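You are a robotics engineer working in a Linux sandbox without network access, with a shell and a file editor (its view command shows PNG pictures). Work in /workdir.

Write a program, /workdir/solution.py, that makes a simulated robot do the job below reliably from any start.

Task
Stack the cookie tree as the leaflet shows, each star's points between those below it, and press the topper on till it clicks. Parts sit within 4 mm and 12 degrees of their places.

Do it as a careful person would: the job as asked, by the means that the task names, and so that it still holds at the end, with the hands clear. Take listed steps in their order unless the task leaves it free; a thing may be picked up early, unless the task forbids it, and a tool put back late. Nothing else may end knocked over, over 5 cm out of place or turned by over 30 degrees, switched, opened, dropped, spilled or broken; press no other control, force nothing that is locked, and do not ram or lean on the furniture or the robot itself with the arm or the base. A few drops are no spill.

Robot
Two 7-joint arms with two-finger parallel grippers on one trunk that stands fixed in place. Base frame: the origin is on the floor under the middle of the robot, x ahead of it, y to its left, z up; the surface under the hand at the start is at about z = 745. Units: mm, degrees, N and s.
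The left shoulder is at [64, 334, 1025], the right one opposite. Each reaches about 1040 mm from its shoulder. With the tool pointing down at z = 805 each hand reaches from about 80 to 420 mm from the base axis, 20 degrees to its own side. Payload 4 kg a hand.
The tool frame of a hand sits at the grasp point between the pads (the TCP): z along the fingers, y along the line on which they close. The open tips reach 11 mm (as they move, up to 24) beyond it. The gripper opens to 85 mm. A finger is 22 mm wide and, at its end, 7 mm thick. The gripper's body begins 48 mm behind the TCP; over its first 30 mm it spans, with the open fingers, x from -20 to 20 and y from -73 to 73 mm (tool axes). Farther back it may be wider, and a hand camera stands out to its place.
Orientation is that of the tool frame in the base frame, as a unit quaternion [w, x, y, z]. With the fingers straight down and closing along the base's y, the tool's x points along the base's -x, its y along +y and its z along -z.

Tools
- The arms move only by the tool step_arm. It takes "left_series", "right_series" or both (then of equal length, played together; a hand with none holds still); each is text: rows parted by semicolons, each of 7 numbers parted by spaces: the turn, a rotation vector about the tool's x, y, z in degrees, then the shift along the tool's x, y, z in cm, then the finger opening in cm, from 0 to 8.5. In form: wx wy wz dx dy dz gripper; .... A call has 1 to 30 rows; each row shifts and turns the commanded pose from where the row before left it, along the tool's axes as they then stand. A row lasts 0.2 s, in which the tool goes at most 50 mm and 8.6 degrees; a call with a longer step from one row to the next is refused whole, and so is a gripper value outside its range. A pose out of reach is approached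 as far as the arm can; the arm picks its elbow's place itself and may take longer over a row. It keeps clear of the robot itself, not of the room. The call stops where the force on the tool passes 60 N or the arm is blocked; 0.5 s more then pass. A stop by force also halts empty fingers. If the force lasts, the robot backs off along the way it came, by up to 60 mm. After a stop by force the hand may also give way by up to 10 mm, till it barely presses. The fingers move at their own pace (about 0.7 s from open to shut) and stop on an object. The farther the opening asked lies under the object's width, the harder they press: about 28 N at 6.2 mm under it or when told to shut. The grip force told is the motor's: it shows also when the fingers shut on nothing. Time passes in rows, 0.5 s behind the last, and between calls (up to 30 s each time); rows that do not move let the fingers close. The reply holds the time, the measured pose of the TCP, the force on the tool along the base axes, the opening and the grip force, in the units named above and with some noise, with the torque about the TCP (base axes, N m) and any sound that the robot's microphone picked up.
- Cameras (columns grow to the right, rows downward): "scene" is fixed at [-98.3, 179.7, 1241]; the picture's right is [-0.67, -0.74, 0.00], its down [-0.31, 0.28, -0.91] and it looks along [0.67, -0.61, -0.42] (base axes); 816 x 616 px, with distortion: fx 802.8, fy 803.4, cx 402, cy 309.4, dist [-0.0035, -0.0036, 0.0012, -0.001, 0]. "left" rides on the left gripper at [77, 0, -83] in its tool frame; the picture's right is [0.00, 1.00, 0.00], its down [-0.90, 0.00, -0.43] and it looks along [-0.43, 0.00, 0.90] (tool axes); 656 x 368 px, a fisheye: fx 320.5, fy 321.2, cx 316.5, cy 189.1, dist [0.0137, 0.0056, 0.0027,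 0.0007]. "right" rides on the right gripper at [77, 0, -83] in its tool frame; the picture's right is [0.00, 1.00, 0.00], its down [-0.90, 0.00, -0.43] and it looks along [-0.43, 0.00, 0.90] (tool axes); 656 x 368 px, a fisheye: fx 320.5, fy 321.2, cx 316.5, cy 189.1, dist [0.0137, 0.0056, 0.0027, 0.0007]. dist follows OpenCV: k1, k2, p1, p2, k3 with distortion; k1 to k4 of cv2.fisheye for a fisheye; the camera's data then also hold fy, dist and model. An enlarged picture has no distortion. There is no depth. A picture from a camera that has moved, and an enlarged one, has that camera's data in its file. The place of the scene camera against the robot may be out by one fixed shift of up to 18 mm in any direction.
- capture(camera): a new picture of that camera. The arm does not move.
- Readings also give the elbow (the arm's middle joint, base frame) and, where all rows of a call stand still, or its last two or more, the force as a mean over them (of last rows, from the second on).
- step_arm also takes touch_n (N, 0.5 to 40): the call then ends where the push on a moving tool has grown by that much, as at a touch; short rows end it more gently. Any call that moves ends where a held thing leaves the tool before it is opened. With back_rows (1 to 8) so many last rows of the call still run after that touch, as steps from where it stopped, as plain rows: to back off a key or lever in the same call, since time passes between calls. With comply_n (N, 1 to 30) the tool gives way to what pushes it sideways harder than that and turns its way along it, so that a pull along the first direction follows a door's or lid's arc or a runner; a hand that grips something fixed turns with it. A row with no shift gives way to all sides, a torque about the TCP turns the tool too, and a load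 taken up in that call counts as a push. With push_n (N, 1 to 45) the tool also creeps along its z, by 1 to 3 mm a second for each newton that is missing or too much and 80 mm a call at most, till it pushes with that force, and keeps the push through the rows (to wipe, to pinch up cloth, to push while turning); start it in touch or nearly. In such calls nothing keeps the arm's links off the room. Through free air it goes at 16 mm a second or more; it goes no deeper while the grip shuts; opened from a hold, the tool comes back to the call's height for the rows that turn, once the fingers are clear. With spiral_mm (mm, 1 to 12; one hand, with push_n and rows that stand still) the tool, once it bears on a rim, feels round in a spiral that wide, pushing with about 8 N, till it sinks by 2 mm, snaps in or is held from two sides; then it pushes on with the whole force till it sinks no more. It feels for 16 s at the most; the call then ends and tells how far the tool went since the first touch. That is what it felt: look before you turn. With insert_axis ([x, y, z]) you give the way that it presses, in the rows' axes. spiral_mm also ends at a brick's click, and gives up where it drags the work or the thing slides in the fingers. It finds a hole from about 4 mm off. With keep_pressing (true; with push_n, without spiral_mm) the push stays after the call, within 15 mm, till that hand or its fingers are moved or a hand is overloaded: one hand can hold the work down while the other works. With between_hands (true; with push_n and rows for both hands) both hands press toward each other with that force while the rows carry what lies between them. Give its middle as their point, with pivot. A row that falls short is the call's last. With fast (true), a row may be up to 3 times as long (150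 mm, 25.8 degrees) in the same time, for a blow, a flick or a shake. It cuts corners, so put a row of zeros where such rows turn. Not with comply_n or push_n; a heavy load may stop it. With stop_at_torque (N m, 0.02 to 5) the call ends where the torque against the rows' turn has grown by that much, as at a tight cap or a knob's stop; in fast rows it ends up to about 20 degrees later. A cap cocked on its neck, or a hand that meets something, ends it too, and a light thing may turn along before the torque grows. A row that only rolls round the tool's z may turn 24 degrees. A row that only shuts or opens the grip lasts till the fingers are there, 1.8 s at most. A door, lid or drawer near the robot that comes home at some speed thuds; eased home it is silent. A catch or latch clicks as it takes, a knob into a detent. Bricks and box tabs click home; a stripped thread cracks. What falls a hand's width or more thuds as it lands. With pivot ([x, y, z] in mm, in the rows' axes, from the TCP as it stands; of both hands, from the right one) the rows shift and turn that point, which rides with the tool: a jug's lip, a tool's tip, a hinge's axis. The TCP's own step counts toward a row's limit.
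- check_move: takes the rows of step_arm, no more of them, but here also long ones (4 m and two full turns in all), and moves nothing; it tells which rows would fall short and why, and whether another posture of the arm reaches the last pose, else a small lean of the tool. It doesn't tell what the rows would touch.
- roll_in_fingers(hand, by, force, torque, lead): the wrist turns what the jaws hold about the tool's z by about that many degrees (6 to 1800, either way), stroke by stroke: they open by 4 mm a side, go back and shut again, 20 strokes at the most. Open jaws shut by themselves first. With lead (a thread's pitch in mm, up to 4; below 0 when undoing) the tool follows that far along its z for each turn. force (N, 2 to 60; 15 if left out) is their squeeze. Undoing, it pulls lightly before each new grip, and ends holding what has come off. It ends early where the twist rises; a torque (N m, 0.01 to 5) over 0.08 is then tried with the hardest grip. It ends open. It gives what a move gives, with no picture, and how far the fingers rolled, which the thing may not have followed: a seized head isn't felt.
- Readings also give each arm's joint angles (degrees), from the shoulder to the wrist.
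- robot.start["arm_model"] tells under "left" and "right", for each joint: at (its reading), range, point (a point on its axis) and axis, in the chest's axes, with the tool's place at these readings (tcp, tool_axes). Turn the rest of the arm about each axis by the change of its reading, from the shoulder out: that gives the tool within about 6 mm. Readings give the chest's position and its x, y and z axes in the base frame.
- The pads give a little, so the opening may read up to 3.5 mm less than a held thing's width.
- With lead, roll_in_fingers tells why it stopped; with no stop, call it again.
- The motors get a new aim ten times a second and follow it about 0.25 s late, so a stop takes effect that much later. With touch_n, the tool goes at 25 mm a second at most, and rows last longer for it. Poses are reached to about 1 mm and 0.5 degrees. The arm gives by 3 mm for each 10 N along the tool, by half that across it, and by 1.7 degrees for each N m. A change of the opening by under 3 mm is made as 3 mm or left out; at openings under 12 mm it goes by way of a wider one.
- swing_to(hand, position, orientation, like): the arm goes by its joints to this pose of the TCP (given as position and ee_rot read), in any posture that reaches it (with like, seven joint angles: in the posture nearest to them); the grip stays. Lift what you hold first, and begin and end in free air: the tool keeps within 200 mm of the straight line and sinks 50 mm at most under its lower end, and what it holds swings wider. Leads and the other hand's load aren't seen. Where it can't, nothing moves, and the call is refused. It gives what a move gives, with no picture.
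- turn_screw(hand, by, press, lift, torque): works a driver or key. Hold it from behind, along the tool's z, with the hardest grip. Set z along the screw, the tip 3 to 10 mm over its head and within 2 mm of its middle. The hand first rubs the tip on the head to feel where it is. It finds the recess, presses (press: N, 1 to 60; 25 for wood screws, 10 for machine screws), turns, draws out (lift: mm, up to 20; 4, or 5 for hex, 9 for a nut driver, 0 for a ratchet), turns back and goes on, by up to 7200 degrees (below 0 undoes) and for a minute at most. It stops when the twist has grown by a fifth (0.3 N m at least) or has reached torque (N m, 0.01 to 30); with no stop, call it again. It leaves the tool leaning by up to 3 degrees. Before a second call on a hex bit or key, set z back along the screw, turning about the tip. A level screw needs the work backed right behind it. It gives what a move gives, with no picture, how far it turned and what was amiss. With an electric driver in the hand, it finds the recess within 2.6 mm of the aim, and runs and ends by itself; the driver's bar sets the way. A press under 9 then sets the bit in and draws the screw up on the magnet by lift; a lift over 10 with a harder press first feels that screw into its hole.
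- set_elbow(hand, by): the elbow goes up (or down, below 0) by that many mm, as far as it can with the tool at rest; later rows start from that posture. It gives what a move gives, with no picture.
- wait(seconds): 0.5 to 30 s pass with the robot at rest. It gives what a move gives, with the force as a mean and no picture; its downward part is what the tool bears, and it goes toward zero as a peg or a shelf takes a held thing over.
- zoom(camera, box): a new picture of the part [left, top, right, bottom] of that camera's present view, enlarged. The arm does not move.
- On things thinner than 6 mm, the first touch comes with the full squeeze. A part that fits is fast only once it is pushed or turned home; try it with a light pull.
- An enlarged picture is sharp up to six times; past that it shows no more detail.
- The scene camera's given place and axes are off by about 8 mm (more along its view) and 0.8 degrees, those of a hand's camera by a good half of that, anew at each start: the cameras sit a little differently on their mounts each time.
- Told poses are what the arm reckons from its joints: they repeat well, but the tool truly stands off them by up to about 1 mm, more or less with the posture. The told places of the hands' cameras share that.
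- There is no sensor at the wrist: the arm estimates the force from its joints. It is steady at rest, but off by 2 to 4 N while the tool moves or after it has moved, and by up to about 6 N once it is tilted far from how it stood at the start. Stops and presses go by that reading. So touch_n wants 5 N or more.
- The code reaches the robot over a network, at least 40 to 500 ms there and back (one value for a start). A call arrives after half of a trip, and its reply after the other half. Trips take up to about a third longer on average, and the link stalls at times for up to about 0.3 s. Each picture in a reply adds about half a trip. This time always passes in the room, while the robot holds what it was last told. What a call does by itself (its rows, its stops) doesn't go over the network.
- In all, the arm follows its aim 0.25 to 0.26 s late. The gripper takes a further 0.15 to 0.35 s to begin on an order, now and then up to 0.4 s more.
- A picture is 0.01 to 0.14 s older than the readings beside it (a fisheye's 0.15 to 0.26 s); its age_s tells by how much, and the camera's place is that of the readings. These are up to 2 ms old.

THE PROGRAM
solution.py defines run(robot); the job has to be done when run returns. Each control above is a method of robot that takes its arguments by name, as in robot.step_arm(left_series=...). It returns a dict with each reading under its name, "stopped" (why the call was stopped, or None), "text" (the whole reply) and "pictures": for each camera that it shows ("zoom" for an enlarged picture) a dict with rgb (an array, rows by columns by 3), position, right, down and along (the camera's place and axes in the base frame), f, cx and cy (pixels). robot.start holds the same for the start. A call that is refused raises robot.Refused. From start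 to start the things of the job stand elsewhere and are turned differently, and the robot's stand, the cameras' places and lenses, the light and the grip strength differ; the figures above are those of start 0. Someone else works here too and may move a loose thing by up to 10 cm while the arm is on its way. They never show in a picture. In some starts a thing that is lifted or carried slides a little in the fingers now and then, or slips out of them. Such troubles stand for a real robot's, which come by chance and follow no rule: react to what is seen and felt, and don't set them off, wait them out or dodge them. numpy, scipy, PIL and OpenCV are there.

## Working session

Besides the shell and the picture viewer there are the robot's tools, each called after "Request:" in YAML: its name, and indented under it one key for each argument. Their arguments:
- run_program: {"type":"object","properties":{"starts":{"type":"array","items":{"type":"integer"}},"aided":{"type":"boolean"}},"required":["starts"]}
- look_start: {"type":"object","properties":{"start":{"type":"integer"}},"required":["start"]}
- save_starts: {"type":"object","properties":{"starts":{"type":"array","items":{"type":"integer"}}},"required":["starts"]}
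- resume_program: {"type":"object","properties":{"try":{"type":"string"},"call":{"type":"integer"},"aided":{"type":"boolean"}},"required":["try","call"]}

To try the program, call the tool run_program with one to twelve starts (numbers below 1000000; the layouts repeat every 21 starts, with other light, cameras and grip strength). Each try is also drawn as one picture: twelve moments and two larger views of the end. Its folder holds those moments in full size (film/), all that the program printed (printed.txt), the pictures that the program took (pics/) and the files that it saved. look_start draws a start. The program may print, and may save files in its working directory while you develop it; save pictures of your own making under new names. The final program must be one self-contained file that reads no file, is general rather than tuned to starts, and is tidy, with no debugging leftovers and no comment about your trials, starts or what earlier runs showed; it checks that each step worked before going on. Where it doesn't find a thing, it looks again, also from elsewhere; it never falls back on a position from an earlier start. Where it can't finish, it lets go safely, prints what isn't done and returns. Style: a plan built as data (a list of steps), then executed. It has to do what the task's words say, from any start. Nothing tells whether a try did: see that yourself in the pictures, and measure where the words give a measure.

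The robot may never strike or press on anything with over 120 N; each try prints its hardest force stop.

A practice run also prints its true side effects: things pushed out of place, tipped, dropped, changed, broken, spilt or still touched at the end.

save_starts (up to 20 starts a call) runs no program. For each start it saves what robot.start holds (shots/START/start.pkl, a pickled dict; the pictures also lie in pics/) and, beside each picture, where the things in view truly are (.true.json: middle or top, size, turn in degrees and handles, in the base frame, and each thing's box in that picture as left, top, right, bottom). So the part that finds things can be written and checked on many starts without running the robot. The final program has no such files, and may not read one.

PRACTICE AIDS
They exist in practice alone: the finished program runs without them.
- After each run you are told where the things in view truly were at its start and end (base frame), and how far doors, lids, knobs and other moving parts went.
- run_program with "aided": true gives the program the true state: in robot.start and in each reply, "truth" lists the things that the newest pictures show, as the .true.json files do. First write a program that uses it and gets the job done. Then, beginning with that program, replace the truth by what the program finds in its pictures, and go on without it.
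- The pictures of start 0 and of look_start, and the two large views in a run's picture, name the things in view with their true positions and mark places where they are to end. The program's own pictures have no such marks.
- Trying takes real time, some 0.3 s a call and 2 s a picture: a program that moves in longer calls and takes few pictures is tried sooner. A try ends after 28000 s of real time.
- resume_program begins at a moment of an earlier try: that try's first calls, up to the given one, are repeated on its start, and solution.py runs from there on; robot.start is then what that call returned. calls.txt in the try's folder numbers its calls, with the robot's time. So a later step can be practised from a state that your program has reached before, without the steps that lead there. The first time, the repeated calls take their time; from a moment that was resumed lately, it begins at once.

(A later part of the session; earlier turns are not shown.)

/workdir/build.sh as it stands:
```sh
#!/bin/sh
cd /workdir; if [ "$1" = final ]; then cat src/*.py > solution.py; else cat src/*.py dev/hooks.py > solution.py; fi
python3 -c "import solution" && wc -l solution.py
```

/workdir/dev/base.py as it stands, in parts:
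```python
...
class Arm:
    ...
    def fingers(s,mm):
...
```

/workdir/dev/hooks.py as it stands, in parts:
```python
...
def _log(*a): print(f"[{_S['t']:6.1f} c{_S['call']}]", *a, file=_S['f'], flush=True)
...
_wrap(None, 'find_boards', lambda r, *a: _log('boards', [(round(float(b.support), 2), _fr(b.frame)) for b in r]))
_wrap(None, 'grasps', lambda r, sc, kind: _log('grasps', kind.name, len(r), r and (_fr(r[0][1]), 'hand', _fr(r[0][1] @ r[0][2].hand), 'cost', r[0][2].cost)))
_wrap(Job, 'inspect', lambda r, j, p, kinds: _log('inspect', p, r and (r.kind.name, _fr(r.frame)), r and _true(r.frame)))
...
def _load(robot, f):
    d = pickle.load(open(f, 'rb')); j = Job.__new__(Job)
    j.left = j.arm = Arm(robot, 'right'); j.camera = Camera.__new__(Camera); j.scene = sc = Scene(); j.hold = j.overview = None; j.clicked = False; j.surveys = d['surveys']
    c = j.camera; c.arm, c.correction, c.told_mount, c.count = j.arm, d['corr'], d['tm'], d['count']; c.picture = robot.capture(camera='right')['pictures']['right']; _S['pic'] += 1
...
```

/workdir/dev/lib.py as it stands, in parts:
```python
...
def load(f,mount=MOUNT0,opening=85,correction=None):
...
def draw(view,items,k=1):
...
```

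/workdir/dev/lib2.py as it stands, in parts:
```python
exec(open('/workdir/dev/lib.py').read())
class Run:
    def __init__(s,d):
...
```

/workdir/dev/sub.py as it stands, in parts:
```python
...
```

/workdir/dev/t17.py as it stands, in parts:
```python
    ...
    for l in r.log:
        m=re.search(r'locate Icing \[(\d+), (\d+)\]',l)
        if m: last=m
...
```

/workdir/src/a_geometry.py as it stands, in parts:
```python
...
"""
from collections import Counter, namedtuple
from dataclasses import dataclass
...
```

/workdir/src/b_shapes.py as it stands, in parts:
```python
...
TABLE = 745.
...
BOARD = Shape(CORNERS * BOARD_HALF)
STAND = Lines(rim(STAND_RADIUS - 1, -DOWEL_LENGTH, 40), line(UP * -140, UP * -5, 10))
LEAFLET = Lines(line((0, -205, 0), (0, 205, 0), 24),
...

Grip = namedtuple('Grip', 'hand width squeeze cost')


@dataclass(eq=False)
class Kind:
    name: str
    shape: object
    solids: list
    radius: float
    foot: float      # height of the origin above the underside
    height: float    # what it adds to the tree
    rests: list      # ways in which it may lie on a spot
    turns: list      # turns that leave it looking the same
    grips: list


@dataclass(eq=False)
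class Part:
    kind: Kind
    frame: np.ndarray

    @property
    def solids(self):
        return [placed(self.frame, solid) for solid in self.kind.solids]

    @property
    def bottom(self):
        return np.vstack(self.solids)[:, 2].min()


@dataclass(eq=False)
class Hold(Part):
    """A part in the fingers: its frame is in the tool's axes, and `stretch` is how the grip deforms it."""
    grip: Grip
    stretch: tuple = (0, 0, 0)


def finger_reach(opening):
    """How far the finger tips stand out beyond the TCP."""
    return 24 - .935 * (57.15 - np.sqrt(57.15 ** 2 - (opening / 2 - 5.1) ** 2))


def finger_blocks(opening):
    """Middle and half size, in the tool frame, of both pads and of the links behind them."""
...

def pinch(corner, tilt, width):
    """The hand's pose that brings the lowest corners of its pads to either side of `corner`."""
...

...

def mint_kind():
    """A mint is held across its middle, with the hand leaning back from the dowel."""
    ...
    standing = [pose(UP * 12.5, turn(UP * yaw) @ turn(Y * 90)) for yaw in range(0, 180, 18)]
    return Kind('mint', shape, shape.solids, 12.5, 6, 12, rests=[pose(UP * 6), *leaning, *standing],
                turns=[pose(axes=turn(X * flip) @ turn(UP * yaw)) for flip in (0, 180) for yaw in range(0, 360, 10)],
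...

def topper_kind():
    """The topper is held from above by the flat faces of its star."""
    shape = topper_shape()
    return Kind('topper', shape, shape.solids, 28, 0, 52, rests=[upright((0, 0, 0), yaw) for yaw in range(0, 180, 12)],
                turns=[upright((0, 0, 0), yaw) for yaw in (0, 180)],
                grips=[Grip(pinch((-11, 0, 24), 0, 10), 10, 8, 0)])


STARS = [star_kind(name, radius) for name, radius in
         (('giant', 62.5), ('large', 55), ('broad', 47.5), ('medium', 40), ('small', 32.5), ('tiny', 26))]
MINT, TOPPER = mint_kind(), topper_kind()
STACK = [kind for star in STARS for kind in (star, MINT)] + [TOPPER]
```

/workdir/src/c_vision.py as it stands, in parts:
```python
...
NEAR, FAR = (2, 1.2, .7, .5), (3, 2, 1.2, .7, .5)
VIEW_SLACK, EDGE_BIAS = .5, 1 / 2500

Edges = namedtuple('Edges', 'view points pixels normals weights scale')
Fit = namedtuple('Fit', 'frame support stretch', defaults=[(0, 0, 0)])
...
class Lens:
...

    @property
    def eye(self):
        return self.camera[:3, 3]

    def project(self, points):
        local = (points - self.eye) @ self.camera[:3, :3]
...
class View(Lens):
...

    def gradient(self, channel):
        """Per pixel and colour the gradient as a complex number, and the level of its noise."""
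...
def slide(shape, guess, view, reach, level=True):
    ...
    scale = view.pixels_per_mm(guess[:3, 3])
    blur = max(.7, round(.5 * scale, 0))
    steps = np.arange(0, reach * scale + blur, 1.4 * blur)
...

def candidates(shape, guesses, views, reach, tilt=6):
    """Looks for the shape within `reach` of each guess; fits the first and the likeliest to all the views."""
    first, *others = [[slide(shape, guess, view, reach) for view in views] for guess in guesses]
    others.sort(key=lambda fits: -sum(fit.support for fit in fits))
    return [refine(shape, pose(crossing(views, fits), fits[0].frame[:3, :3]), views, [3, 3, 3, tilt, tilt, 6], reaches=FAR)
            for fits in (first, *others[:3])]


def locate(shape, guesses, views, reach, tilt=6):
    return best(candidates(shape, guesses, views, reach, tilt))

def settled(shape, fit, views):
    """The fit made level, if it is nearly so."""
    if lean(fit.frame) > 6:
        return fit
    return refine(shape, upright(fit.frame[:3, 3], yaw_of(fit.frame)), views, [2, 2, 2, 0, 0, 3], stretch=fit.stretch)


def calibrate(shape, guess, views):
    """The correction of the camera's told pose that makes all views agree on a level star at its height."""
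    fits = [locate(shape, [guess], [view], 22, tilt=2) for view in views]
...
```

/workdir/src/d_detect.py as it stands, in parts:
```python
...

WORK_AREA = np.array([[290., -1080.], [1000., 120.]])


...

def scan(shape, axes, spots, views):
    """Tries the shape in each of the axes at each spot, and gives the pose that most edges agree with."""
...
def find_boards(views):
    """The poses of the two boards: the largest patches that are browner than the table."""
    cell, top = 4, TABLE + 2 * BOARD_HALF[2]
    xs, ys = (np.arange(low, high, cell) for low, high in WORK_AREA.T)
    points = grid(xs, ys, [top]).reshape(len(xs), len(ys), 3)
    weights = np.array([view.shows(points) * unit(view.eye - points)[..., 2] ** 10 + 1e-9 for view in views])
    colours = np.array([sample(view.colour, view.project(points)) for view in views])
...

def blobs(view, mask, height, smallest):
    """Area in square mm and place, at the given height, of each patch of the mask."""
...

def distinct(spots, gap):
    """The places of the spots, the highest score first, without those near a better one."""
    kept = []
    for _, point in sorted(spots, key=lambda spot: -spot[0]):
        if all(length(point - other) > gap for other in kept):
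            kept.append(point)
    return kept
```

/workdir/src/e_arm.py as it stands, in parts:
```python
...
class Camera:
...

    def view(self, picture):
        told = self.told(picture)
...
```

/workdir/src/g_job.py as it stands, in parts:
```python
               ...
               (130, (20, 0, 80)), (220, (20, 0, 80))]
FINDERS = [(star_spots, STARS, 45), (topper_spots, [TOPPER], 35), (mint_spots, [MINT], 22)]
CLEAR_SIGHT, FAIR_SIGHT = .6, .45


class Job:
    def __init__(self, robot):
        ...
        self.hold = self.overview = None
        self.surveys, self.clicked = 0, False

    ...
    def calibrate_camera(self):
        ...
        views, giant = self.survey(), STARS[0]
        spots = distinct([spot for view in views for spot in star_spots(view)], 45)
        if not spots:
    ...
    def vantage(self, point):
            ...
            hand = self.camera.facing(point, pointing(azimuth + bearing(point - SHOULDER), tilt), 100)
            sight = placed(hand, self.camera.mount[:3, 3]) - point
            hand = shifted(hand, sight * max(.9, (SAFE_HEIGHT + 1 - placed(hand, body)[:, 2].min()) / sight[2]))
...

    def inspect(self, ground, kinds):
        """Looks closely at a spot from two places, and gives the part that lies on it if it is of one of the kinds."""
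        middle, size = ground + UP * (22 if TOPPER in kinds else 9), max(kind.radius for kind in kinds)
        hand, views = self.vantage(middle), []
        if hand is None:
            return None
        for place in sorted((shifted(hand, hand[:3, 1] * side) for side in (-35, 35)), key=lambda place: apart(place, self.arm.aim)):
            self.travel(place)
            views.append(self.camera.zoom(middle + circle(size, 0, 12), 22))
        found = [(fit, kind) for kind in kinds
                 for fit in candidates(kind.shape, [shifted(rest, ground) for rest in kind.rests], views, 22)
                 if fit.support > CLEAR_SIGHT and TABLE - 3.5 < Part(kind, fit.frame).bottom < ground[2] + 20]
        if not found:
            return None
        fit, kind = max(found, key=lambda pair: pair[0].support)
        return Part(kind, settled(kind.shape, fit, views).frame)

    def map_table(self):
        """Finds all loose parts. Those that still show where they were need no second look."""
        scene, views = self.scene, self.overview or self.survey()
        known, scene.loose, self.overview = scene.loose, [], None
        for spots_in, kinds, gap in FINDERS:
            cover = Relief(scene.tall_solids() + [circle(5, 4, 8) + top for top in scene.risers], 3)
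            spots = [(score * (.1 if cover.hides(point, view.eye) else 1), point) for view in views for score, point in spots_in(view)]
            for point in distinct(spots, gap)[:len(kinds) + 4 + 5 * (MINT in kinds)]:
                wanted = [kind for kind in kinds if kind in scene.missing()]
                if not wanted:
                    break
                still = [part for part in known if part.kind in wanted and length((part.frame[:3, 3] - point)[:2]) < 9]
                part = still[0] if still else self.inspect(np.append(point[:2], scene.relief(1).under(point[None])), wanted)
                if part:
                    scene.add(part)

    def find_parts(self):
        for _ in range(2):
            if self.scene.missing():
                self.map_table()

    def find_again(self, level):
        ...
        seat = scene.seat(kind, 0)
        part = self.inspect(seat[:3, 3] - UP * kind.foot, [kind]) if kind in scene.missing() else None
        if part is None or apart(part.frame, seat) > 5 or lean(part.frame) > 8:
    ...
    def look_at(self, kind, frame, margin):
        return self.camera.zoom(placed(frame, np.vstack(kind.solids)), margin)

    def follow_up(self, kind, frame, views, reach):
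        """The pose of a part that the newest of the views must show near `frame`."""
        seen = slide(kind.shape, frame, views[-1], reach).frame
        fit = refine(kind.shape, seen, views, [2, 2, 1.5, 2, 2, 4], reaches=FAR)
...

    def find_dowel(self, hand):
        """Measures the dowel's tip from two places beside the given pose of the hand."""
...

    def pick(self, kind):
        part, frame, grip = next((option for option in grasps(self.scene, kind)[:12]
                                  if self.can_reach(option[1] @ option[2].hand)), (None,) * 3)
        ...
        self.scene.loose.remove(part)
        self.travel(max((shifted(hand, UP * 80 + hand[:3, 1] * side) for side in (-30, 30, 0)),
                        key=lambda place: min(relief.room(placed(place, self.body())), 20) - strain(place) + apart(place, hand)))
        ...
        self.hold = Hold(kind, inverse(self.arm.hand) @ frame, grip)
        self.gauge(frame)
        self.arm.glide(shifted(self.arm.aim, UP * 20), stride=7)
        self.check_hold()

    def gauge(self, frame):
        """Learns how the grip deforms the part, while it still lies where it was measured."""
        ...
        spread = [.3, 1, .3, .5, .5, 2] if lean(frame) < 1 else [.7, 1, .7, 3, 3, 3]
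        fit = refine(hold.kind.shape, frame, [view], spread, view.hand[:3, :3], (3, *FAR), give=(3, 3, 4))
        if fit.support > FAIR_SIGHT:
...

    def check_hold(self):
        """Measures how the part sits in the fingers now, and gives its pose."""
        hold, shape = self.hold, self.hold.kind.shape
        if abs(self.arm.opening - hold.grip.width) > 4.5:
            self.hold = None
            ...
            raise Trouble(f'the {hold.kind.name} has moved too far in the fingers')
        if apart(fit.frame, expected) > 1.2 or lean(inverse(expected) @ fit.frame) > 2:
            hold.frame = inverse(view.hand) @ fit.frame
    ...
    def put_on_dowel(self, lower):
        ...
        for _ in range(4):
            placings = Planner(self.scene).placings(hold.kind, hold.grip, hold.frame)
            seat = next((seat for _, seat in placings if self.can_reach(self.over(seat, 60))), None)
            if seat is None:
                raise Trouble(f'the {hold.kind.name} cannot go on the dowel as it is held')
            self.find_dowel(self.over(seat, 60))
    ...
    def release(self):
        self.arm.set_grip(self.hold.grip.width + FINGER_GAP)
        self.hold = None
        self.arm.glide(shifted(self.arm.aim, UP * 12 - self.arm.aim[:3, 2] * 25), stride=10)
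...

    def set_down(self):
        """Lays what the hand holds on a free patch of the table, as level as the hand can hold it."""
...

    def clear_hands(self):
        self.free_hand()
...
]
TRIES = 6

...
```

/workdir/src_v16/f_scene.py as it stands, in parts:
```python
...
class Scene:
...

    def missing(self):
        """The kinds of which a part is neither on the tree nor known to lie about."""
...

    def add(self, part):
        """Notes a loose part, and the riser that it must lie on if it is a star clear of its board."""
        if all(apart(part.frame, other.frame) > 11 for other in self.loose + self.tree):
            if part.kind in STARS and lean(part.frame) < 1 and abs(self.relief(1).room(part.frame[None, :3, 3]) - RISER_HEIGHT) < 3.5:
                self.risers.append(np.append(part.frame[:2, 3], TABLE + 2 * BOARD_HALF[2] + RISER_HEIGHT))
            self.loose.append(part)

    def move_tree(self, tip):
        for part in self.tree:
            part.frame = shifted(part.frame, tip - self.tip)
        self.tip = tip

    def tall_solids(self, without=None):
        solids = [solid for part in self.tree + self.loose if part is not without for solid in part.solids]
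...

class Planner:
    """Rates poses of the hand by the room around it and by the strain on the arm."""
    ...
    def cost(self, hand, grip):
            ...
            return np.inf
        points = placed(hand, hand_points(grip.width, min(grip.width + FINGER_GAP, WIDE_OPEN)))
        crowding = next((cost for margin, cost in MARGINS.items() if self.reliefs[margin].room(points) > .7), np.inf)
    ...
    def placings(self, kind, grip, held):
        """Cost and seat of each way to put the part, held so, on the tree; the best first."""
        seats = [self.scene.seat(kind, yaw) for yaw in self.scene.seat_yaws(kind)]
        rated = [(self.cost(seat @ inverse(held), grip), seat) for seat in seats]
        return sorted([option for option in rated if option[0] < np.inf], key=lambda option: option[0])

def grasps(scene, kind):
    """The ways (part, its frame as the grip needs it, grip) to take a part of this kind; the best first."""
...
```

View /tmp/s.png

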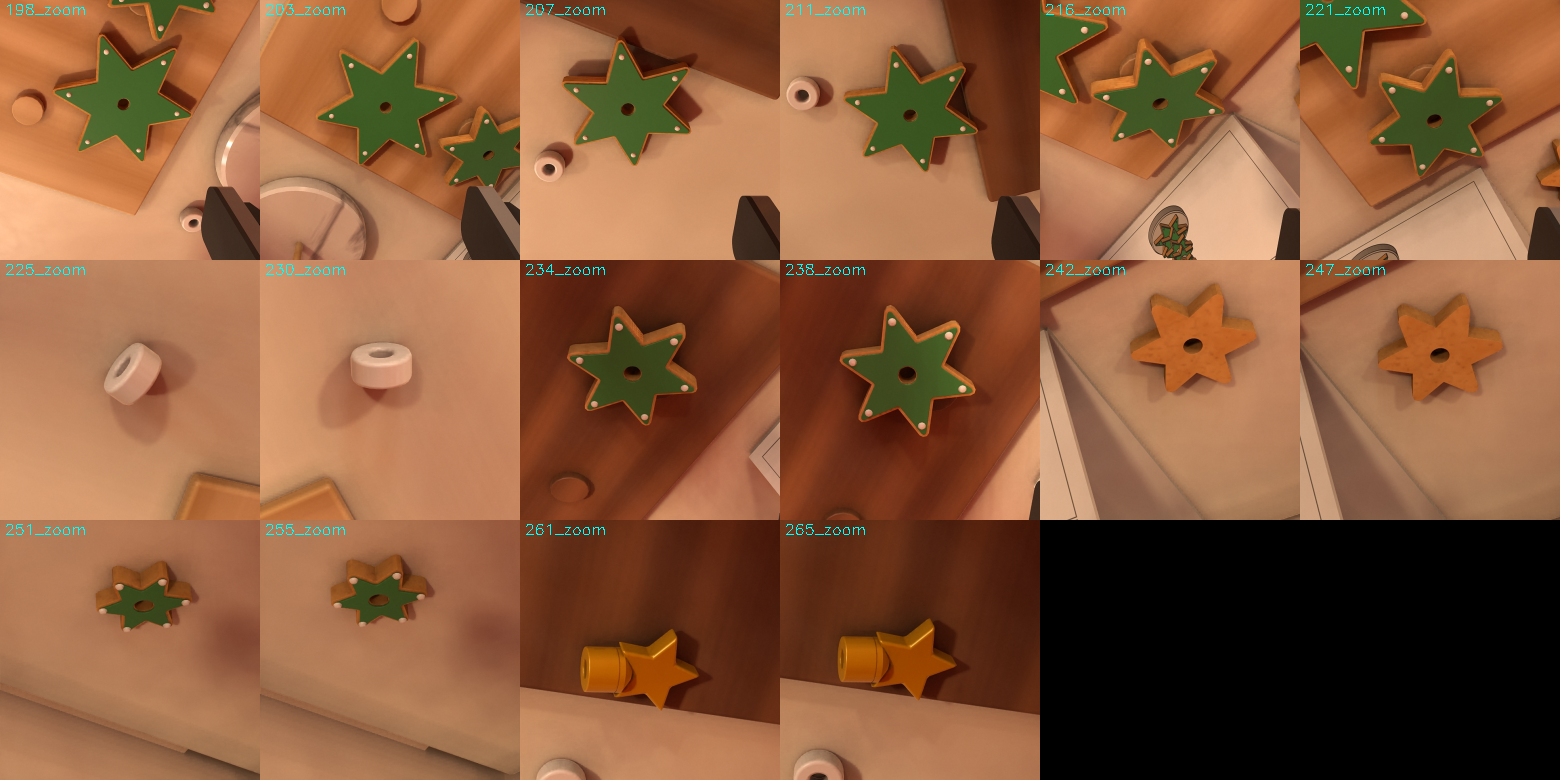

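```bash
cd /workdir; rm -rf src_v17; cp -r src src_v17; cat > /tmp/ed.py <<'E'
exec(open('/workdir/dev/sub.py').read())
# ---- shapes
sub(B,"Grip = namedtuple('Grip', 'hand width squeeze cost')","Grip = namedtuple('Grip', 'hand width squeeze cost stacks', defaults=[True])")
between(B,"@dataclass(eq=False)\nclass Kind","@dataclass(eq=False)\nclass Hold",'''@dataclass(eq=False)
class Kind:
    name: str
    shape: object    # what it is best measured by
    body: Shape
    radius: float
    foot: float      # height of the origin above the underside
    height: float    # what it adds to the tree
    rests: list      # ways in which it may lie on a spot
    falls: list      # further ways, once it has fallen
    turns: list      # turns that leave it looking the same
    grips: list

    def seen_as(self, frame, *eyes):
        """The shape to look for: its best one, unless that is an icing turned away or seen nearly edge-on."""
        steepness = unit(placed(inverse(frame), eyes) - UP * Icing.TOP)[:, 2].min()
        return self.shape if steepness > .17 else self.body


@dataclass(eq=False)
class Part:
    kind: Kind
    frame: np.ndarray

    @property
    def solids(self):
        return [placed(self.frame, solid) for solid in self.kind.body.solids]

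    @property
    def points(self):
        return np.vstack(self.solids)

    @property
    def middle(self):
        return (self.points.min(0) + self.points.max(0)) / 2

    @property
    def bottom(self):
        return self.points[:, 2].min()


''')
between(B,"def pinch(","def mint_kind",'''def pinch(point, tilt, width, inset=(0, 0)):
    """The hand's pose that has the point between its pads, so far inside their lowest corners (across, along)."""
    axes = pointing(0, tilt)
    return pose(point - axes @ [11 - inset[0], 0, finger_reach(width) - inset[1]], axes)


def laid(body, axes):
    """The pose in these axes in which the body rests on the origin."""
    points = np.vstack(body.solids) @ axes.T
    return pose(-np.append((points.min(0) + points.max(0))[:2] / 2, points[:, 2].min()), axes)


def star_kind(name, radius):
    """A star is held by two neighbouring points, which leaves its hole free for the dowel.

    The further grips take one that has fallen, to lay it down afresh.
    """
    apex, notch, pearls, width = .989 * radius - .42, .466 * radius - .24, .7085 * radius + 2.82, radius + 2.6
    body = Shape(*spikes(6, radius + .5, notch + 1.3, 1, [(0, 0), (10.3, 0)]), detail=240)
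    tips, between = (-.866 * radius, 0, 5.5), upright((0, 0, 0), 30)
    grips = [Grip(between @ pinch(tips, 20, width, (6.07, 2.05)), width, 7, 0)]
    grips += [Grip(side @ between @ pinch(tips, tilt, width, inset), width, 7, cost, stacks=False)
              for side, cost in ((np.eye(4), 1), (STAR_FLIP, 0))
              for tilt, inset in ((40, (4, 2)), (65, (8, 5)), (90, (11, 7)))]
    attitudes = np.vstack([grid([0], [0], range(0, 60, 6)), grid(range(0, 360, 60), [14], range(0, 60, 10)),
                           grid(range(0, 360, 30), [28], range(0, 60, 10)), grid(range(0, 360, 20), [45, 62, 76], [30]),
                           grid(range(0, 180, 12), [90], [30])])
    return Kind(f'{name} star', Icing(apex, notch, pearls), body, radius, 0, 10.8,
                rests=[upright((0, 0, 0), yaw) for yaw in range(0, 60, 6)],
                falls=[laid(body, turn(UP * yaw) @ turn(Y * tilt) @ turn(UP * spin)) for yaw, tilt, spin in attitudes],
                turns=[upright((0, 0, 0), yaw) for yaw in range(0, 360, 60)], grips=grips)


''')
sub(B,"return Kind('mint', shape, shape.solids, 12.5, 6, 12, rests=[pose(UP * 6), *leaning, *standing],","return Kind('mint', shape, shape, 12.5, 6, 12, rests=[pose(UP * 6), *leaning, *standing], falls=[],")
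between(B,"def topper_kind","STARS = ",'''def topper_kind():
    """The topper is held from above by the flat faces of its star; a fallen one is stood up by its side points."""
    shape = topper_shape()
    return Kind('topper', shape, shape, 28, 0, 52, rests=[upright((0, 0, 0), yaw) for yaw in range(0, 180, 12)],
                falls=[laid(shape, turn(UP * yaw) @ turn(X * 96)) for yaw in range(0, 360, 12)],
                turns=[upright((0, 0, 0), yaw) for yaw in (0, 180)],
                grips=[Grip(pinch((-11, 0, 24), 0, 10), 10, 8, 0),
                       *[Grip(upright((0, 0, 0), 90) @ pinch(UP * 37.6, tilt, 39, (4, 2)), 39, 7, 0, stacks=False)
                         for tilt in (-58, -68)]])


STAR_FLIP = pose(UP * 10.3, turn(X * 180))
''')
# ---- vision
sub(C,'''    def gradient(self, channel):''','''    def clear_of(self, solids):
        """The mask of the pixels that show neither the solids nor the fingers."""
        mask = np.ones(self.size[::-1], np.uint8)
        for solid in solids + [placed(frame, CORNERS * half) for frame, half in self.blinds]:
            pixels = self.project(solid)
            if self.frames(pixels, -100).any():
                cv2.fillConvexPoly(mask, cv2.convexHull(pixels.round().astype(np.int32)), 0)
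        return cv2.erode(mask, np.ones((7, 7))) > 0

    def gradient(self, channel):''')
sub(C,"blur = max(.7, round(.5 * scale, 0))","blur = max(.7, round(max(.5, reach / 20 - .6) * scale, 0))")
between(C,"def candidates(","def locate(",'''def candidates(shape, guesses, views, reach, tilt=6):
    """Looks for the shape within `reach` of each guess; fits the first and the likeliest to all the views."""
    first, *others = [[slide(shape, guess, view, reach) for view in views] for guess in guesses]
    others.sort(key=lambda fits: -sum(fit.support for fit in fits))
    return [refine(shape, pose(crossing(views, fits), fits[0].frame[:3, :3]), views, [3, 3, 3, tilt, tilt, 6], reaches=FAR)
            for fits in (first, *others[:3 + len(others) // 50])]


''')
between(C,"def settled(","def calibrate(",'''def settled(shape, fit, views):
    """The fit made level, if it is nearly so and the views bear that out."""
    if lean(fit.frame) > 6:
        return fit
    level = refine(shape, upright(fit.frame[:3, 3], yaw_of(fit.frame)), views, [2, 2, 2, 0, 0, 3], stretch=fit.stretch)
    return level if level.support > fit.support - .05 else fit


''')
# ---- detection
between(D,"def blobs(",None,'''def distinct(spots, gap):
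    """The places of the spots (score, place), the highest score first, without those near a better one."""
    kept = []
    for _, point in sorted(spots, key=lambda spot: -spot[0]):
        if all(length(point - other) > gap for other in kept):
            kept.append(point)
    return kept


def blobs(view, mask, height, smallest):
    """Area in square mm and place, at the given height, of each patch of the mask."""
    count, _, stats, middles = cv2.connectedComponentsWithStats(mask.astype(np.uint8))
    for index in range(1, count):
        if stats[index, cv2.CC_STAT_AREA] < 30 or unit(view.ray(middles[index]))[2] > -.5:
            continue
        point, right, down = (view.at_height(middles[index] + step, height) for step in ([0, 0], [1, 0], [0, 1]))
        area = stats[index, cv2.CC_STAT_AREA] * length(np.cross(right - point, down - point))
        if area > smallest and in_work_area(point):
            yield area, point


def green_spots(views, known, radius):
    masks = [(view.green[..., 0] > 0) & view.clear_of(known) for view in views]
    return distinct([spot for view, mask in zip(views, masks) for spot in blobs(view, mask, TABLE + 27, 250)], .7 * radius)


def gold_spots(views, known, radius):
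    masks = [(view.gold > .95) & view.clear_of(known) for view in views]
    return distinct([spot for view, mask in zip(views, masks) for spot in blobs(view, mask, TABLE + 30, 120)], 1.2 * radius)


def odd_spots(views, known, radius):
    """Places with sharp edges in all directions that the known solids do not account for."""
    def blurred(image, spread=4):
        return cv2.GaussianBlur(image.astype(np.float32), (0, 0), spread)

    cell = 3
    points, votes, weights = table_grid(cell, TABLE + 11), 0, .05
    for view in views:
        (slope, noise), clear, pixels = view.gradient('colour'), view.clear_of(known), view.project(points)
        faint = (3 * noise) ** 2 + (.08 * blurred(view.colour).mean(2)) ** 2
        field = clear * (slope ** 2).sum(2) / ((abs(slope) ** 2).sum(2) + faint)
        oddness = blurred(abs(field)) - np.hypot(blurred(field.real), blurred(field.imag))
        weight = sample(blurred(clear) ** 2, pixels) * view.frames(pixels) * unit(view.eye - points)[..., 2] ** 2
        votes, weights = votes + weight * sample(oddness, pixels), weights + weight
    scores = blurred(votes / weights, radius / 2 / cell)
    peaks = (scores == cv2.dilate(scores, np.ones((7, 7)))) & (scores > .05) & (length(points - TABLE_MIDDLE, axis=2) < 570)
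    return distinct(zip(scores[peaks], points[peaks]), 1.6 * radius)


def icing_side_known(kind, frame, views):
    """The pose of a star's body, turned over if the colour of the face in sight asks for it."""
    view = max(views, key=lambda view: abs(unit(placed(inverse(frame), view.eye))[2]))
    above = placed(inverse(frame), view.eye)[2] > 5
    face = view.project(placed(frame, circle(.35 * kind.radius, 10 * above, 12)))
    return frame if (np.median(sample(view.green, face[None])) > 0) == above else frame @ STAR_FLIP


def identify(kinds, ground, views):
    """The part of one of the kinds that the views show near this point of the ground, however it lies."""
    for fallen in (False, True):
        found = []
        for kind in kinds:
            shape, ways, reach = (kind.body, kind.falls, 22 + kind.radius / 4) if fallen else (kind.shape, kind.rests, 22)
            fits = candidates(shape, [shifted(way, ground) for way in ways], views, reach) if ways else []
            found += [(fit, kind, shape) for fit in fits
                      if fit.support > CLEAR_SIGHT and TABLE - 3.5 < Part(kind, fit.frame).bottom < ground[2] + 25]
        if found:
            fit, kind, shape = max(found, key=lambda option: option[0].support)
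            frame = settled(shape, fit, views).frame
            return Part(kind, icing_side_known(kind, frame, views) if fallen and kind in STARS else frame)
    return None


''')
sub(D,'''def scan(''','''def table_grid(cell, height):
    xs, ys = (np.arange(low, high, cell) for low, high in WORK_AREA.T)
    return grid(xs, ys, [height]).reshape(len(xs), len(ys), 3)


def scan(''')
sub(D,'''    cell, top = 4, TABLE + 2 * BOARD_HALF[2]
    xs, ys = (np.arange(low, high, cell) for low, high in WORK_AREA.T)
    points = grid(xs, ys, [top]).reshape(len(xs), len(ys), 3)
''','''    cell = 4
    points = table_grid(cell, TABLE + 2 * BOARD_HALF[2])
''')
sub(D,"[1000., 120.]])\n","[930., 120.]])\nTABLE_MIDDLE = np.array([540., -480., TABLE])\n")
sub(C,"VIEW_SLACK, EDGE_BIAS = .5, 1 / 2500\n","VIEW_SLACK, EDGE_BIAS = .5, 1 / 2500\nCLEAR_SIGHT, FAIR_SIGHT = .6, .45\n")
sub(G,"CLEAR_SIGHT, FAIR_SIGHT = .6, .45\n","")
# ---- scene
between(F,"    def add(self, part):","    def move_tree",'''    def add(self, part):
        """Notes a loose part, and the riser that it must lie on if it is a star clear of its board."""
        if all(apart(part.frame, other.frame) > 11 for other in self.loose + self.tree):
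            gap = part.bottom - self.relief(1).under(part.middle[None])[0]
            if part.kind in STARS and lean(part.frame) < 1 and abs(gap - RISER_HEIGHT) < 3:
                self.risers.append(np.append(part.frame[:2, 3], TABLE + 2 * BOARD_HALF[2]))
            if -3 < gap < 0:
                part.frame = shifted(part.frame, UP * -gap)
            self.loose.append(part)

''')
between(F,"    def tall_solids","class Planner",'''    def solids(self, without=None):
        """All that is known to be on the table, but for the boards."""
        solids = [solid for part in self.tree + self.loose if part is not without for solid in part.solids]
        solids += [RISER + foot for foot in self.risers]
        if self.tip is not None:
            solids += [solid + self.tip for solid in STAND_SOLIDS] + [placed(self.leaflet, strip) for strip in LEAFLET_STRIPS]
        return solids

    def relief(self, margin, without=None):
        return Relief([placed(board, BOARD.solids[0]) for board in self.boards] + self.solids(without), margin)


''')
sub(B,"STAND = Lines(","RISER = lathed((RISER_RADIUS, 0), (RISER_RADIUS, RISER_HEIGHT))\nSTAND_SOLIDS = [lathed((4, 0), (4, -DOWEL_LENGTH)), lathed((STAND_RADIUS, 0), (STAND_RADIUS, STAND_HEIGHT)) - UP * (TIP_HEIGHT - TABLE)]\nSTAND = Lines(")
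sub(F,"        seats = [self.scene.seat(kind, yaw) for yaw in self.scene.seat_yaws(kind)]\n","        seats = [self.scene.seat(kind, yaw) for yaw in self.scene.seat_yaws(kind) if grip.stacks]\n")
sub(F,"hand_points(grip.width, min(grip.width + FINGER_GAP, WIDE_OPEN))","hand_points(grip.width, grip.width + FINGER_GAP)")
between(F,"def grasps(",None,'''def grasps(scene, kind, eye, tried):
    """The ways (part, its frame as the grip needs it, grip) to take a part of this kind; the best first.

    The camera, at `eye` on the hand, should see the part, and the hand should not come as it did in `tried`.
    """
    planner, options = Planner(scene), []
    costs = [min([cost for cost, _ in planner.placings(kind, grip, inverse(grip.hand))], default=50)
             for grip in kind.grips]
    for part in [part for part in scene.loose if part.kind is kind]:
        planner, itself = Planner(scene, without=part), Relief(part.solids, 1)
        sights = part.middle + circle(kind.radius / 2, 5, 4)
        for frame in [part.frame @ symmetry for symmetry in kind.turns]:
            for grip, placing in zip(kind.grips, costs):
                hand = frame @ grip.hand
                cost = planner.cost(hand, grip)
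                if cost < np.inf and itself.room(placed(hand, hand_points(grip.width + FINGER_GAP))) > 0:
                    hidden = sum(planner.reliefs[2].hides(point, placed(hand, eye)) for point in sights)
                    again = sum(apart(hand, old) < 25 and abs(swing_between(old, hand)) < 45 for old in tried)
                    options.append((cost + grip.cost + placing + 3 * hidden + 20 * again, part, frame, grip))
    return [option[1:] for option in sorted(options, key=lambda option: option[0])]


''')
# ---- job
sub(G,"FINDERS = [(star_spots, STARS, 45), (topper_spots, [TOPPER], 35), (mint_spots, [MINT], 22)]","SEARCHES = [(STARS, green_spots), ([TOPPER], gold_spots), *[([kind], odd_spots) for kind in (MINT, *STARS)]]")
sub(G,"self.surveys, self.clicked = 0, False","self.surveys, self.tried, self.clicked = 0, [], False")
sub(G,"distinct([spot for view in views for spot in star_spots(view)], 45)","green_spots(views, self.scene.solids(), giant.radius)")
between(G,"    def inspect(self","    def find_parts",'''    def inspect(self, ground, kinds):
        """Looks closely at a spot from two places, and gives the part that lies on it if it is of one of the kinds."""
        size = max(kind.radius for kind in kinds)
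        hand, views = self.vantage(ground + UP * size / 2), []
        if hand is None:
            return None
        for place in sorted((shifted(hand, hand[:3, 1] * side) for side in (-35, 35)), key=lambda place: apart(place, self.arm.aim)):
            self.travel(place)
            views.append(self.camera.zoom(ground + lathed((size, 0), (size / 2, 1.6 * size)), 22))
        return identify(kinds, ground, views)

    def map_table(self):
        """Finds all loose parts. Those that still show where they were need no second look."""
        scene, views = self.scene, self.overview or self.survey()
        known, scene.loose, self.overview = scene.loose, [], None
        for kinds, spots_in in SEARCHES:
            if not scene.missing(kinds):
                continue
            spots, misses_left = spots_in(views, scene.solids(), max(kind.radius for kind in kinds))[:15], 4
            for part in known:
                if part.kind in scene.missing(kinds) and any(length((part.middle - spot)[:2]) < 14 for spot in spots):
                    scene.add(part)
            for spot in spots:
                taken = any(length((part.middle - spot)[:2]) < part.kind.radius + 5 for part in scene.loose)
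                if scene.missing(kinds) and misses_left and not taken:
                    part = self.inspect(np.append(spot[:2], scene.relief(1).under(spot[None])), scene.missing(kinds))
                    misses_left -= part is None
                    if part:
                        scene.add(part)

''')
between(F,"    def missing(self)","    def add(",'''    def missing(self, kinds):
        """Those of the kinds of which a part is neither on the tree nor known to lie about."""
        known = [part.kind for part in self.tree + self.loose]
        return [kind for kind in kinds if known.count(kind) < STACK.count(kind)]

''')
sub(A,"from collections import Counter, namedtuple","from collections import namedtuple")
sub(G,"            if self.scene.missing():\n","            if self.scene.missing(STACK):\n")
sub(G,"if kind in scene.missing() else None","if scene.missing([kind]) else None")
sub(G,"return self.camera.zoom(placed(frame, np.vstack(kind.solids)), margin)","return self.camera.zoom(Part(kind, frame).points, margin)")
between(G,"        seen = slide(kind.shape, frame, views[-1], reach).frame","    def find_dowel",'''        shape = kind.seen_as(frame, *[view.eye for view in views])
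        fit = refine(shape, slide(shape, frame, views[-1], reach).frame, views, [2, 2, 1.5, 2, 2, 4], reaches=FAR)
        if fit.support < (CLEAR_SIGHT if shape is kind.shape else FAIR_SIGHT):
            raise Trouble(f'the {kind.name} is not where it was')
        return settled(shape, fit, views).frame

''')
between(G,"        part, frame, grip = next(","        self.travel(max(",'''        options = grasps(self.scene, kind, self.camera.eye, self.tried)[:12]
        part, frame, grip = next((option for option in options if self.can_reach(option[1] @ option[2].hand)), (None,) * 3)
        if part is None:
            raise Trouble(f'no {kind.name} was found that the hand can take')
        self.arm.grip = grip.width + FINGER_GAP
        hand, relief = frame @ grip.hand, self.scene.relief(15)
        self.scene.loose.remove(part)
        self.tried.append(hand)
''')
sub(G,"        self.gauge(frame)\n        self.arm.glide(shifted(self.arm.aim, UP * 20), stride=7)\n        self.check_hold()\n","        self.gauge(frame)\n        self.arm.glide(shifted(self.arm.aim, UP * 20), stride=7)\n        self.check_hold()\n        self.tried = []\n")
sub(G,"fit = refine(hold.kind.shape, frame, [view], spread,","fit = refine(hold.kind.seen_as(frame, view.eye), frame, [view], spread,")
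between(G,"        hold, shape = self.hold, self.hold.kind.shape\n","        if apart(fit.frame, expected) > 1.2",'''        hold, kind = self.hold, self.hold.kind
        if self.lost_hold():
            raise Trouble(f'the {kind.name} is not in the fingers')
        view = self.look_at(kind, self.arm.hand @ hold.frame, 12)
        expected = view.hand @ hold.frame

        def fitted(guess, spread, reaches):
            shape = kind.seen_as(guess, view.eye)
            return refine(shape, guess, [view], spread, view.hand[:3, :3], reaches, hold.stretch, (0, 0, 0))

        fit = fitted(expected, [1, 1, 1, 1, 1.5, 1], NEAR)
        if fit.support < .68:
            pads = view.hand @ pose(UP * (finger_reach(hold.grip.width) - 8))
            pivoted = [pads @ pose(axes=turn(Y * angle)) @ inverse(pads) @ expected for angle in range(-50, 51, 5)]
            slid = [slide(kind.seen_as(guess, view.eye), guess, view, 10, level=False) for guess in pivoted]
            other = best(fitted(guess.frame, [3, 2, 3, 2, 6, 2], FAR) for guess in sorted(slid, key=lambda fit: fit.support)[-5:])
            fit = other if other.support > fit.support + .15 else fit
        if fit.support < FAIR_SIGHT:
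            raise Trouble(f'the {kind.name} has moved too far in the fingers')
''')
sub(G,"    def check_hold(self):",'''    def lost_hold(self):
        return abs(self.arm.opening - self.hold.grip.width) > 4.5

    def check_hold(self):''')
sub(G,'''            placings = Planner(self.scene).placings(hold.kind, hold.grip, hold.frame)
            seat = next((seat for _, seat in placings if self.can_reach(self.over(seat, 60))), None)
            if seat is None:
''','''            placings = Planner(self.scene).placings(hold.kind, hold.grip, hold.frame)
            seat = next((seat for _, seat in placings if self.can_reach(self.over(seat, 60))), None)
            if seat is None or hold.kind.seen_as(hold.frame, self.camera.eye) is not hold.kind.shape:
''')
sub(E,'''    def view(self, picture):''','''    @property
    def eye(self):
        return self.mount[:3, 3]

    def view(self, picture):''')
sub(G,"self.camera.mount[:3, 3]","self.camera.eye",2)
between(G,"    def set_down(self):","    def clear_hands",'''    def righting(self):
        """The hand's tilt that holds the part most nearly the right way up, and the angle that is then left."""
        axis = self.hold.frame[:3, 2]
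        wanted = wrap(np.degrees(np.arctan2(-axis[0], -axis[2])) + np.array([0, 180 * (self.hold.kind is MINT)]))
        return min(zip(wanted.clip(-70, 40), wanted - wanted.clip(-70, 40)), key=lambda pair: abs(pair[1]))

    def set_down(self):
        """Lays what the hand holds on a free patch, the right way up.

        Where the wrist cannot turn that far, the part is stood on its edge and laid over, swivelling in the fingers.
        """
        hold, scene, (tilt, rest) = self.hold, self.scene, self.righting()
        tilted = pose(axes=pointing(0, tilt))
        points, hand = placed(tilted, hold.points), placed(tilted, hand_points(hold.grip.width))
        edge, pads = points[points[:, 2].argmin()], placed(tilted, UP * (finger_reach(hold.grip.width) - 4))
        moves = [turn(Y * angle) @ (pads - edge) + edge - pads for angle in np.linspace(0, -rest, 15)]
        moves = [move for move in moves if hand[:, 2].min() + move[2] > edge[2] + 3] or [0 * UP]
        foot = turn(Y * -rest) @ (points.mean(0) - edge) + edge
        foot[2] = min(edge[2], hand[:, 2].min() - 1)
        planner, bare, wide, options = Planner(scene), scene.relief(1), scene.relief(int(hold.kind.radius) + 20), []
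        for spot in grid(range(380, 700, 30), range(-880, -100, 30), [0]):
            spot[2] = bare.under(spot + circle(.6 * hold.kind.radius + 8, 0, 12)).min()
            for azimuth in range(0, 360, 30) if wide.under(spot[None])[0] < min(spot[2] + 1, TABLE + 12) else ():
                first, *_, last = path = [upright(spot + UP, azimuth) @ shifted(tilted, move - foot) for move in moves * 2][len(moves) - 1:]
                options.append((planner.cost(path[1], hold.grip) + planner.cost(last, hold.grip) + apart(last, self.arm.aim) / 100, path[1:]))
        options.sort(key=lambda option: option[0])
        path = next((path for cost, path in options[:12] if cost < np.inf and self.can_reach(path[0])), None)
        if path is None:
            raise Trouble(f'there is no room to lay the {hold.kind.name} down')
        self.travel(shifted(path[0], UP * 30))
        self.arm.feel(path[0], force=6, stride=4)
        self.arm.follow([shifted(self.arm.aim, (step - path[0])[:3, 3]) for step in path], touch_n=9)
        self.release()

    def free_hand(self):
        """Brings the hand, empty and open, above everything."""
        if self.hold and (self.clicked or self.lost_hold()):
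            self.release()
        self.rise()
        if self.hold:
            self.set_down()
            self.rise()
        self.arm.set_grip(WIDE_OPEN)

''')
sub(G,"TRIES = 6","TRIES = 8")
sub(H,"lambda r, sc, kind: _log('grasps'","lambda r, sc, kind, *a: _log('grasps'")
sub(H,"j.clicked = False;","j.clicked = False; j.tried = [];")
E
python3 /tmp/ed.py && ./build.sh; python3 - <<'E'
exec(open('/workdir/dev/lib2.py').read())
k=STARS[0]; print(k.grips[0].hand - upright((0,0,0),30)@pinch((-.866*62.5-5,0,1.5),20,65.1))
print(TOPPER.grips[1].hand, len(k.falls))
E
```

```text
1672 solution.py
[[ 0.  0.  0. -0.]
 [ 0.  0.  0. -0.]
 [ 0.  0.  0. -0.]
 [ 0.  0.  0.  0.]]
[[-0.   -1.   -0.    0.  ]
 [-0.53  0.   -0.85 20.9 ]
 [ 0.85  0.   -0.53 42.41]
 [ 0.    0.    0.    1.  ]] 187
```

```bash
cd /workdir; cat > /tmp/ed.py <<'E'
exec(open('/workdir/dev/sub.py').read())
between(G,"    def righting(self):","    def free_hand",'''    def set_down(self):
        """Lays what the hand holds on a free and level patch."""
        hold, scene, options = self.hold, self.scene, []
        planner, path = Planner(scene), laying(hold)
        for spot in scene.free_spots(hold.kind.radius):
            for azimuth in range(0, 360, 30):
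                hands = [upright(spot, azimuth) @ step for step in path]
                cost = planner.cost(hands[0], hold.grip) + planner.cost(hands[-1], hold.grip)
                options.append((cost + apart(hands[0], self.arm.aim) / 100, hands))
        options.sort(key=lambda option: option[0])
        hands = next((hands for cost, hands in options[:12] if cost < np.inf and self.can_reach(hands[0])), None)
        if hands is None:
            raise Trouble(f'there is no room to lay the {hold.kind.name} down')
        self.travel(shifted(hands[0], UP * 30))
        self.arm.feel(hands[0], force=6, stride=4)
        self.arm.follow([shifted(self.arm.aim, (hand - hands[0])[:3, 3]) for hand in hands], touch_n=12)
        self.release()

''')
sub(F,"def grasps(",'''def laying(hold):
    """The poses of the hand that lay the held part on the origin, the right way up.

    Where the wrist cannot tilt that far, the part is stood on its edge and laid over, swivelling in the fingers.
    """
    axis = hold.frame[:3, 2]
    levels = wrap(np.degrees(np.arctan2(-axis[0], -axis[2])) + np.array([0, 180 * (hold.kind is MINT)]))
    tilt, level = min(zip(levels.clip(-70, 40), levels), key=lambda pair: abs(pair[0] - pair[1]))
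    hand, width = pose(axes=pointing(0, tilt)), hold.grip.width
    points, lowest = placed(hand, hold.points), placed(hand, hand_points(width, width + FINGER_GAP))[:, 2].min()
    edge, pads = points[points[:, 2].argmin()], placed(hand, UP * (finger_reach(width) - 4))
    foot = edge + turn(Y * (tilt - level)) @ (points.mean(0) - edge)
    foot[2] = min(edge[2] + .5, lowest - 1)
    first, *arc = [shifted(hand, turn(Y * angle) @ (pads - edge) + edge - pads - foot) for angle in np.linspace(0, tilt - level, 15)]
    return [first] + [step for step in arc if step[2, 3] + lowest > 3]


def grasps(''')
sub(F,"\n\nclass Planner",'''
    def free_spots(self, radius):
        """Points of the table and the boards with level ground and nothing standing on it within the radius."""
        bare, wide = self.relief(1), self.relief(int(radius) + 20)
        spots = grid(range(380, 700, 30), range(-880, -100, 30), [0])
        spots[:, 2] = [bare.under(spot + circle(.6 * radius + 8, 0, 12)).min() for spot in spots]
        return spots[wide.under(spots) < np.minimum(spots[:, 2] + 1, TABLE + 12)]


class Planner''')
sub(G,"self.arm.set_grip(self.hold.grip.width + FINGER_GAP)\n        self.hold = None","self.arm.set_grip(max(self.hold.grip.width, self.arm.opening) + FINGER_GAP)\n        self.hold = None")
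between(G,"    def pick(self, kind):","        self.travel(max(",'''    def choose_grasp(self, kind):
        for part, frame, grip in grasps(self.scene, kind, self.camera.eye, self.tried)[:12]:
            self.tried.append(frame @ grip.hand)
            if self.can_reach(frame @ grip.hand):
                return part, frame, grip
        raise Trouble(f'no {kind.name} was found that the hand can take')

    def pick(self, kind):
        part, frame, grip = self.choose_grasp(kind)
        self.arm.grip = grip.width + FINGER_GAP
        hand, relief = frame @ grip.hand, self.scene.relief(15)
        self.scene.loose.remove(part)
''')
E
python3 /tmp/ed.py && ./build.sh; cat > dev/t34.py <<'E'
exec(open('/workdir/dev/lib2.py').read())
KINDS=STARS+[MINT,TOPPER]
R=Run('runs/020_start0'); ims=[]
d=pickle.load(open(sorted(glob.glob(R.d+'/state*.pkl'))[-1],'rb')); sc=Scene(); sc.tip,sc.leaflet,sc.boards,sc.risers=d['tip'],d['leaflet'],d['boards'],[r-UP*6 for r in d['risers']]
cases=[(R,KINDS[k],np.append(m[:2],sc.relief(1).under(m[None])),idx,t) for k,m,idx,t in pickle.load(open(R.d+'/cases.pkl','rb'))]
R2=Run('runs/018_start59')
import re
last=None
for l in R2.log:
    m=re.search(r'locate Icing \[(\d+), (\d+)\]',l)
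    if m: last=[int(m.group(1)),int(m.group(2))]
    m=re.search(r'inspect \[(.*?)\] None',l)
    if m and last:
        g=np.array(m.group(1).split(),float)
        if length(g[:2]-[587,-637])<15: cases.append((R2,STARS[5],g,last,[t for t in R2.view(last[0]).truth if 'tiny' in t['name']][0]))
        last=None
for R,kind,g,idx,t in cases:
    views=[R.view(i) for i in idx]; t0=time.time()
    p=identify([kind],g,views); t1=time.time()-t0
    out=f"{kind.name[:5]} {idx[0]} t{t1:.1f} true {t['centre']} {t['tilt']} "
    if p:
        b=refine(kind.body,p.frame,views,[.01]*6); sh=kind.seen_as(p.frame,*[v.eye for v in views])
        out+=f"found {p.middle} l{lean(p.frame):.1f} bot {p.bottom:.1f} body {b.support:.2f} {type(sh).__name__} {refine(sh,p.frame,views,[.01]*6).support:.2f}"
    if kind in STARS:
        fits=candidates(kind.body,[shifted(w,g) for w in kind.falls],views,22+kind.radius/4); f=best(fits)
        out+=f" | falls {[round(float(f.support),2) for f in fits]} {Part(kind,f.frame).middle} l{lean(icing_side_known(kind,f.frame,views)):.0f}"
        ims.append(draw(views[0],[(kind.body,f.frame)]))
    else: ims.append(draw(views[0],[(kind.body,p and p.frame)]))
    print(re.sub(' +',' ',out))
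sheet(ims,'/tmp/s.png',6,260)
E
python3 dev/t34.py
```

```text
1683 solution.py
giant 19 t0.9 true [610.0, -264.0, 760.0] 0 found [ 609.53 -265.12 760.15] l0.0 bot 755.0 body 0.36 Icing 0.92 | falls [0.17, 0.54, 0.43, 0.46, 0.4, 0.52, 0.4] [ 609.95 -265.98 761.04] l2
giant 21 t1.0 true [610.0, -264.0, 760.0] 0 found [ 610.1 -265.42 760.06] l0.0 bot 754.9 body 0.37 Icing 0.94 | falls [0.19, 0.56, 0.38, 0.42, 0.43, 0.46, 0.35] [ 610.96 -265.33 758.64] l2
large 23 t0.5 true [453.0, -704.0, 756.0] 6 found [ 451.66 -704.09 755.09] l5.6 bot 745.3 body 0.37 Icing 0.92 | falls [0.18, 0.47, 0.63, 0.45, 0.4, 0.33, 0.38] [ 452.38 -704.67 755.5 ] l3
large 25 t0.6 true [453.0, -704.0, 756.0] 6 found [ 452.04 -704.34 754.93] l6.0 bot 744.8 body 0.42 Icing 0.92 | falls [0.14, 0.44, 0.41, 0.48, 0.54, 0.57, 0.35] [ 452.21 -704.14 755.69] l5
broad 27 t0.5 true [712.0, -252.0, 766.0] 7 found [ 713.46 -253.61 765.76] l6.8 bot 755.7 body 0.39 Icing 0.94 | falls [0.18, 0.48, 0.35, 0.33, 0.31, 0.36, 0.41] [ 715.41 -256.86 758.98] l4
broad 29 t0.5 true [712.0, -252.0, 766.0] 7 found [ 713.25 -252.74 764.9 ] l6.8 bot 754.9 body 0.44 Icing 0.97 | falls [0.16, 0.56, 0.41, 0.28, 0.4, 0.38, 0.41] [ 713.9 -252.62 762.48] l3
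mint 31 t2.3 true [454.0, -16.0, 757.0] 90 found [454.17 -16.55 757.44] l90.4 bot 744.9 body 0.92 Mint 0.92
mint 33 t2.5 true [454.0, -16.0, 757.0] 90 found [454.23 -16.64 756.18] l91.0 bot 743.6 body 0.91 Mint 0.91
mediu 35 t0.5 true [673.0, -621.0, 765.0] 8 found [ 672.71 -622.36 765.12] l8.2 bot 755.0 body 0.43 Icing 0.94 | falls [0.27, 0.53, 0.44, 0.46, 0.37, 0.39, 0.4] [ 672.51 -622.32 764.15] l8
mediu 37 t0.5 true [673.0, -621.0, 765.0] 8 found [ 671.92 -622. 763.94] l8.0 bot 753.9 body 0.38 Icing 0.96 | falls [0.27, 0.58, 0.5, 0.47, 0.46, 0.42, 0.46] [ 670.97 -619.71 768.5 ] l5
small 39 t4.0 true [814.0, -183.0, 750.0] 180 | falls [0.26, 0.39, 0.53, 0.37, 0.41, 0.35, 0.39] [ 814.51 -183.01 753.07] l168
small 41 t4.1 true [814.0, -183.0, 750.0] 180 | falls [0.26, 0.36, 0.51, 0.37, 0.38, 0.36, 0.34] [ 816.06 -184.12 751.5 ] l168
tiny 43 t0.6 true [749.0, -912.0, 750.0] 0 found [ 750.66 -914. 750.01] l0.0 bot 744.9 body 0.44 Icing 0.94 | falls [0.28, 0.55, 0.38, 0.48, 0.44, 0.39, 0.49] [ 750.87 -915.22 748.75] l2
tiny 45 t0.6 true [749.0, -912.0, 750.0] 0 found [ 749.66 -913.29 750.22] l0.0 bot 745.1 body 0.48 Icing 0.93 | falls [0.33, 0.54, 0.51, 0.38, 0.37, 0.42, 0.55] [ 749.34 -913.03 750.07] l1
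toppe 47 t1.7 true [573.0, -787.0, 764.0] 98 found [ 571.68 -788.01 765.24] l97.9 bot 754.2 body 0.83 Shape 0.83
toppe 49 t1.7 true [573.0, -787.0, 764.0] 98 found [ 571.4 -788.79 763.57] l97.6 bot 752.5 body 0.86 Shape 0.86
tiny 222 t4.5 true [589.0, -634.0, 778.0] 90 | falls [0.21, 0.34, 0.28, 0.34, 0.33, 0.23, 0.2] [ 588.94 -633.07 769.65] l113
tiny 242 t4.4 true [589.0, -634.0, 778.0] 90 found [ 589.27 -634.78 778.72] l90.6 bot 756.3 body 0.67 Shape 0.67 | falls [0.18, 0.65, 0.42, 0.22, 0.23, 0.48, 0.21] [ 589.27 -634.78 778.72] l91
tiny 304 t4.6 true [589.0, -634.0, 778.0] 90 | falls [0.24, 0.44, 0.51, 0.3, 0.26, 0.31, 0.34] [ 589.82 -634.47 776.5 ] l89
```

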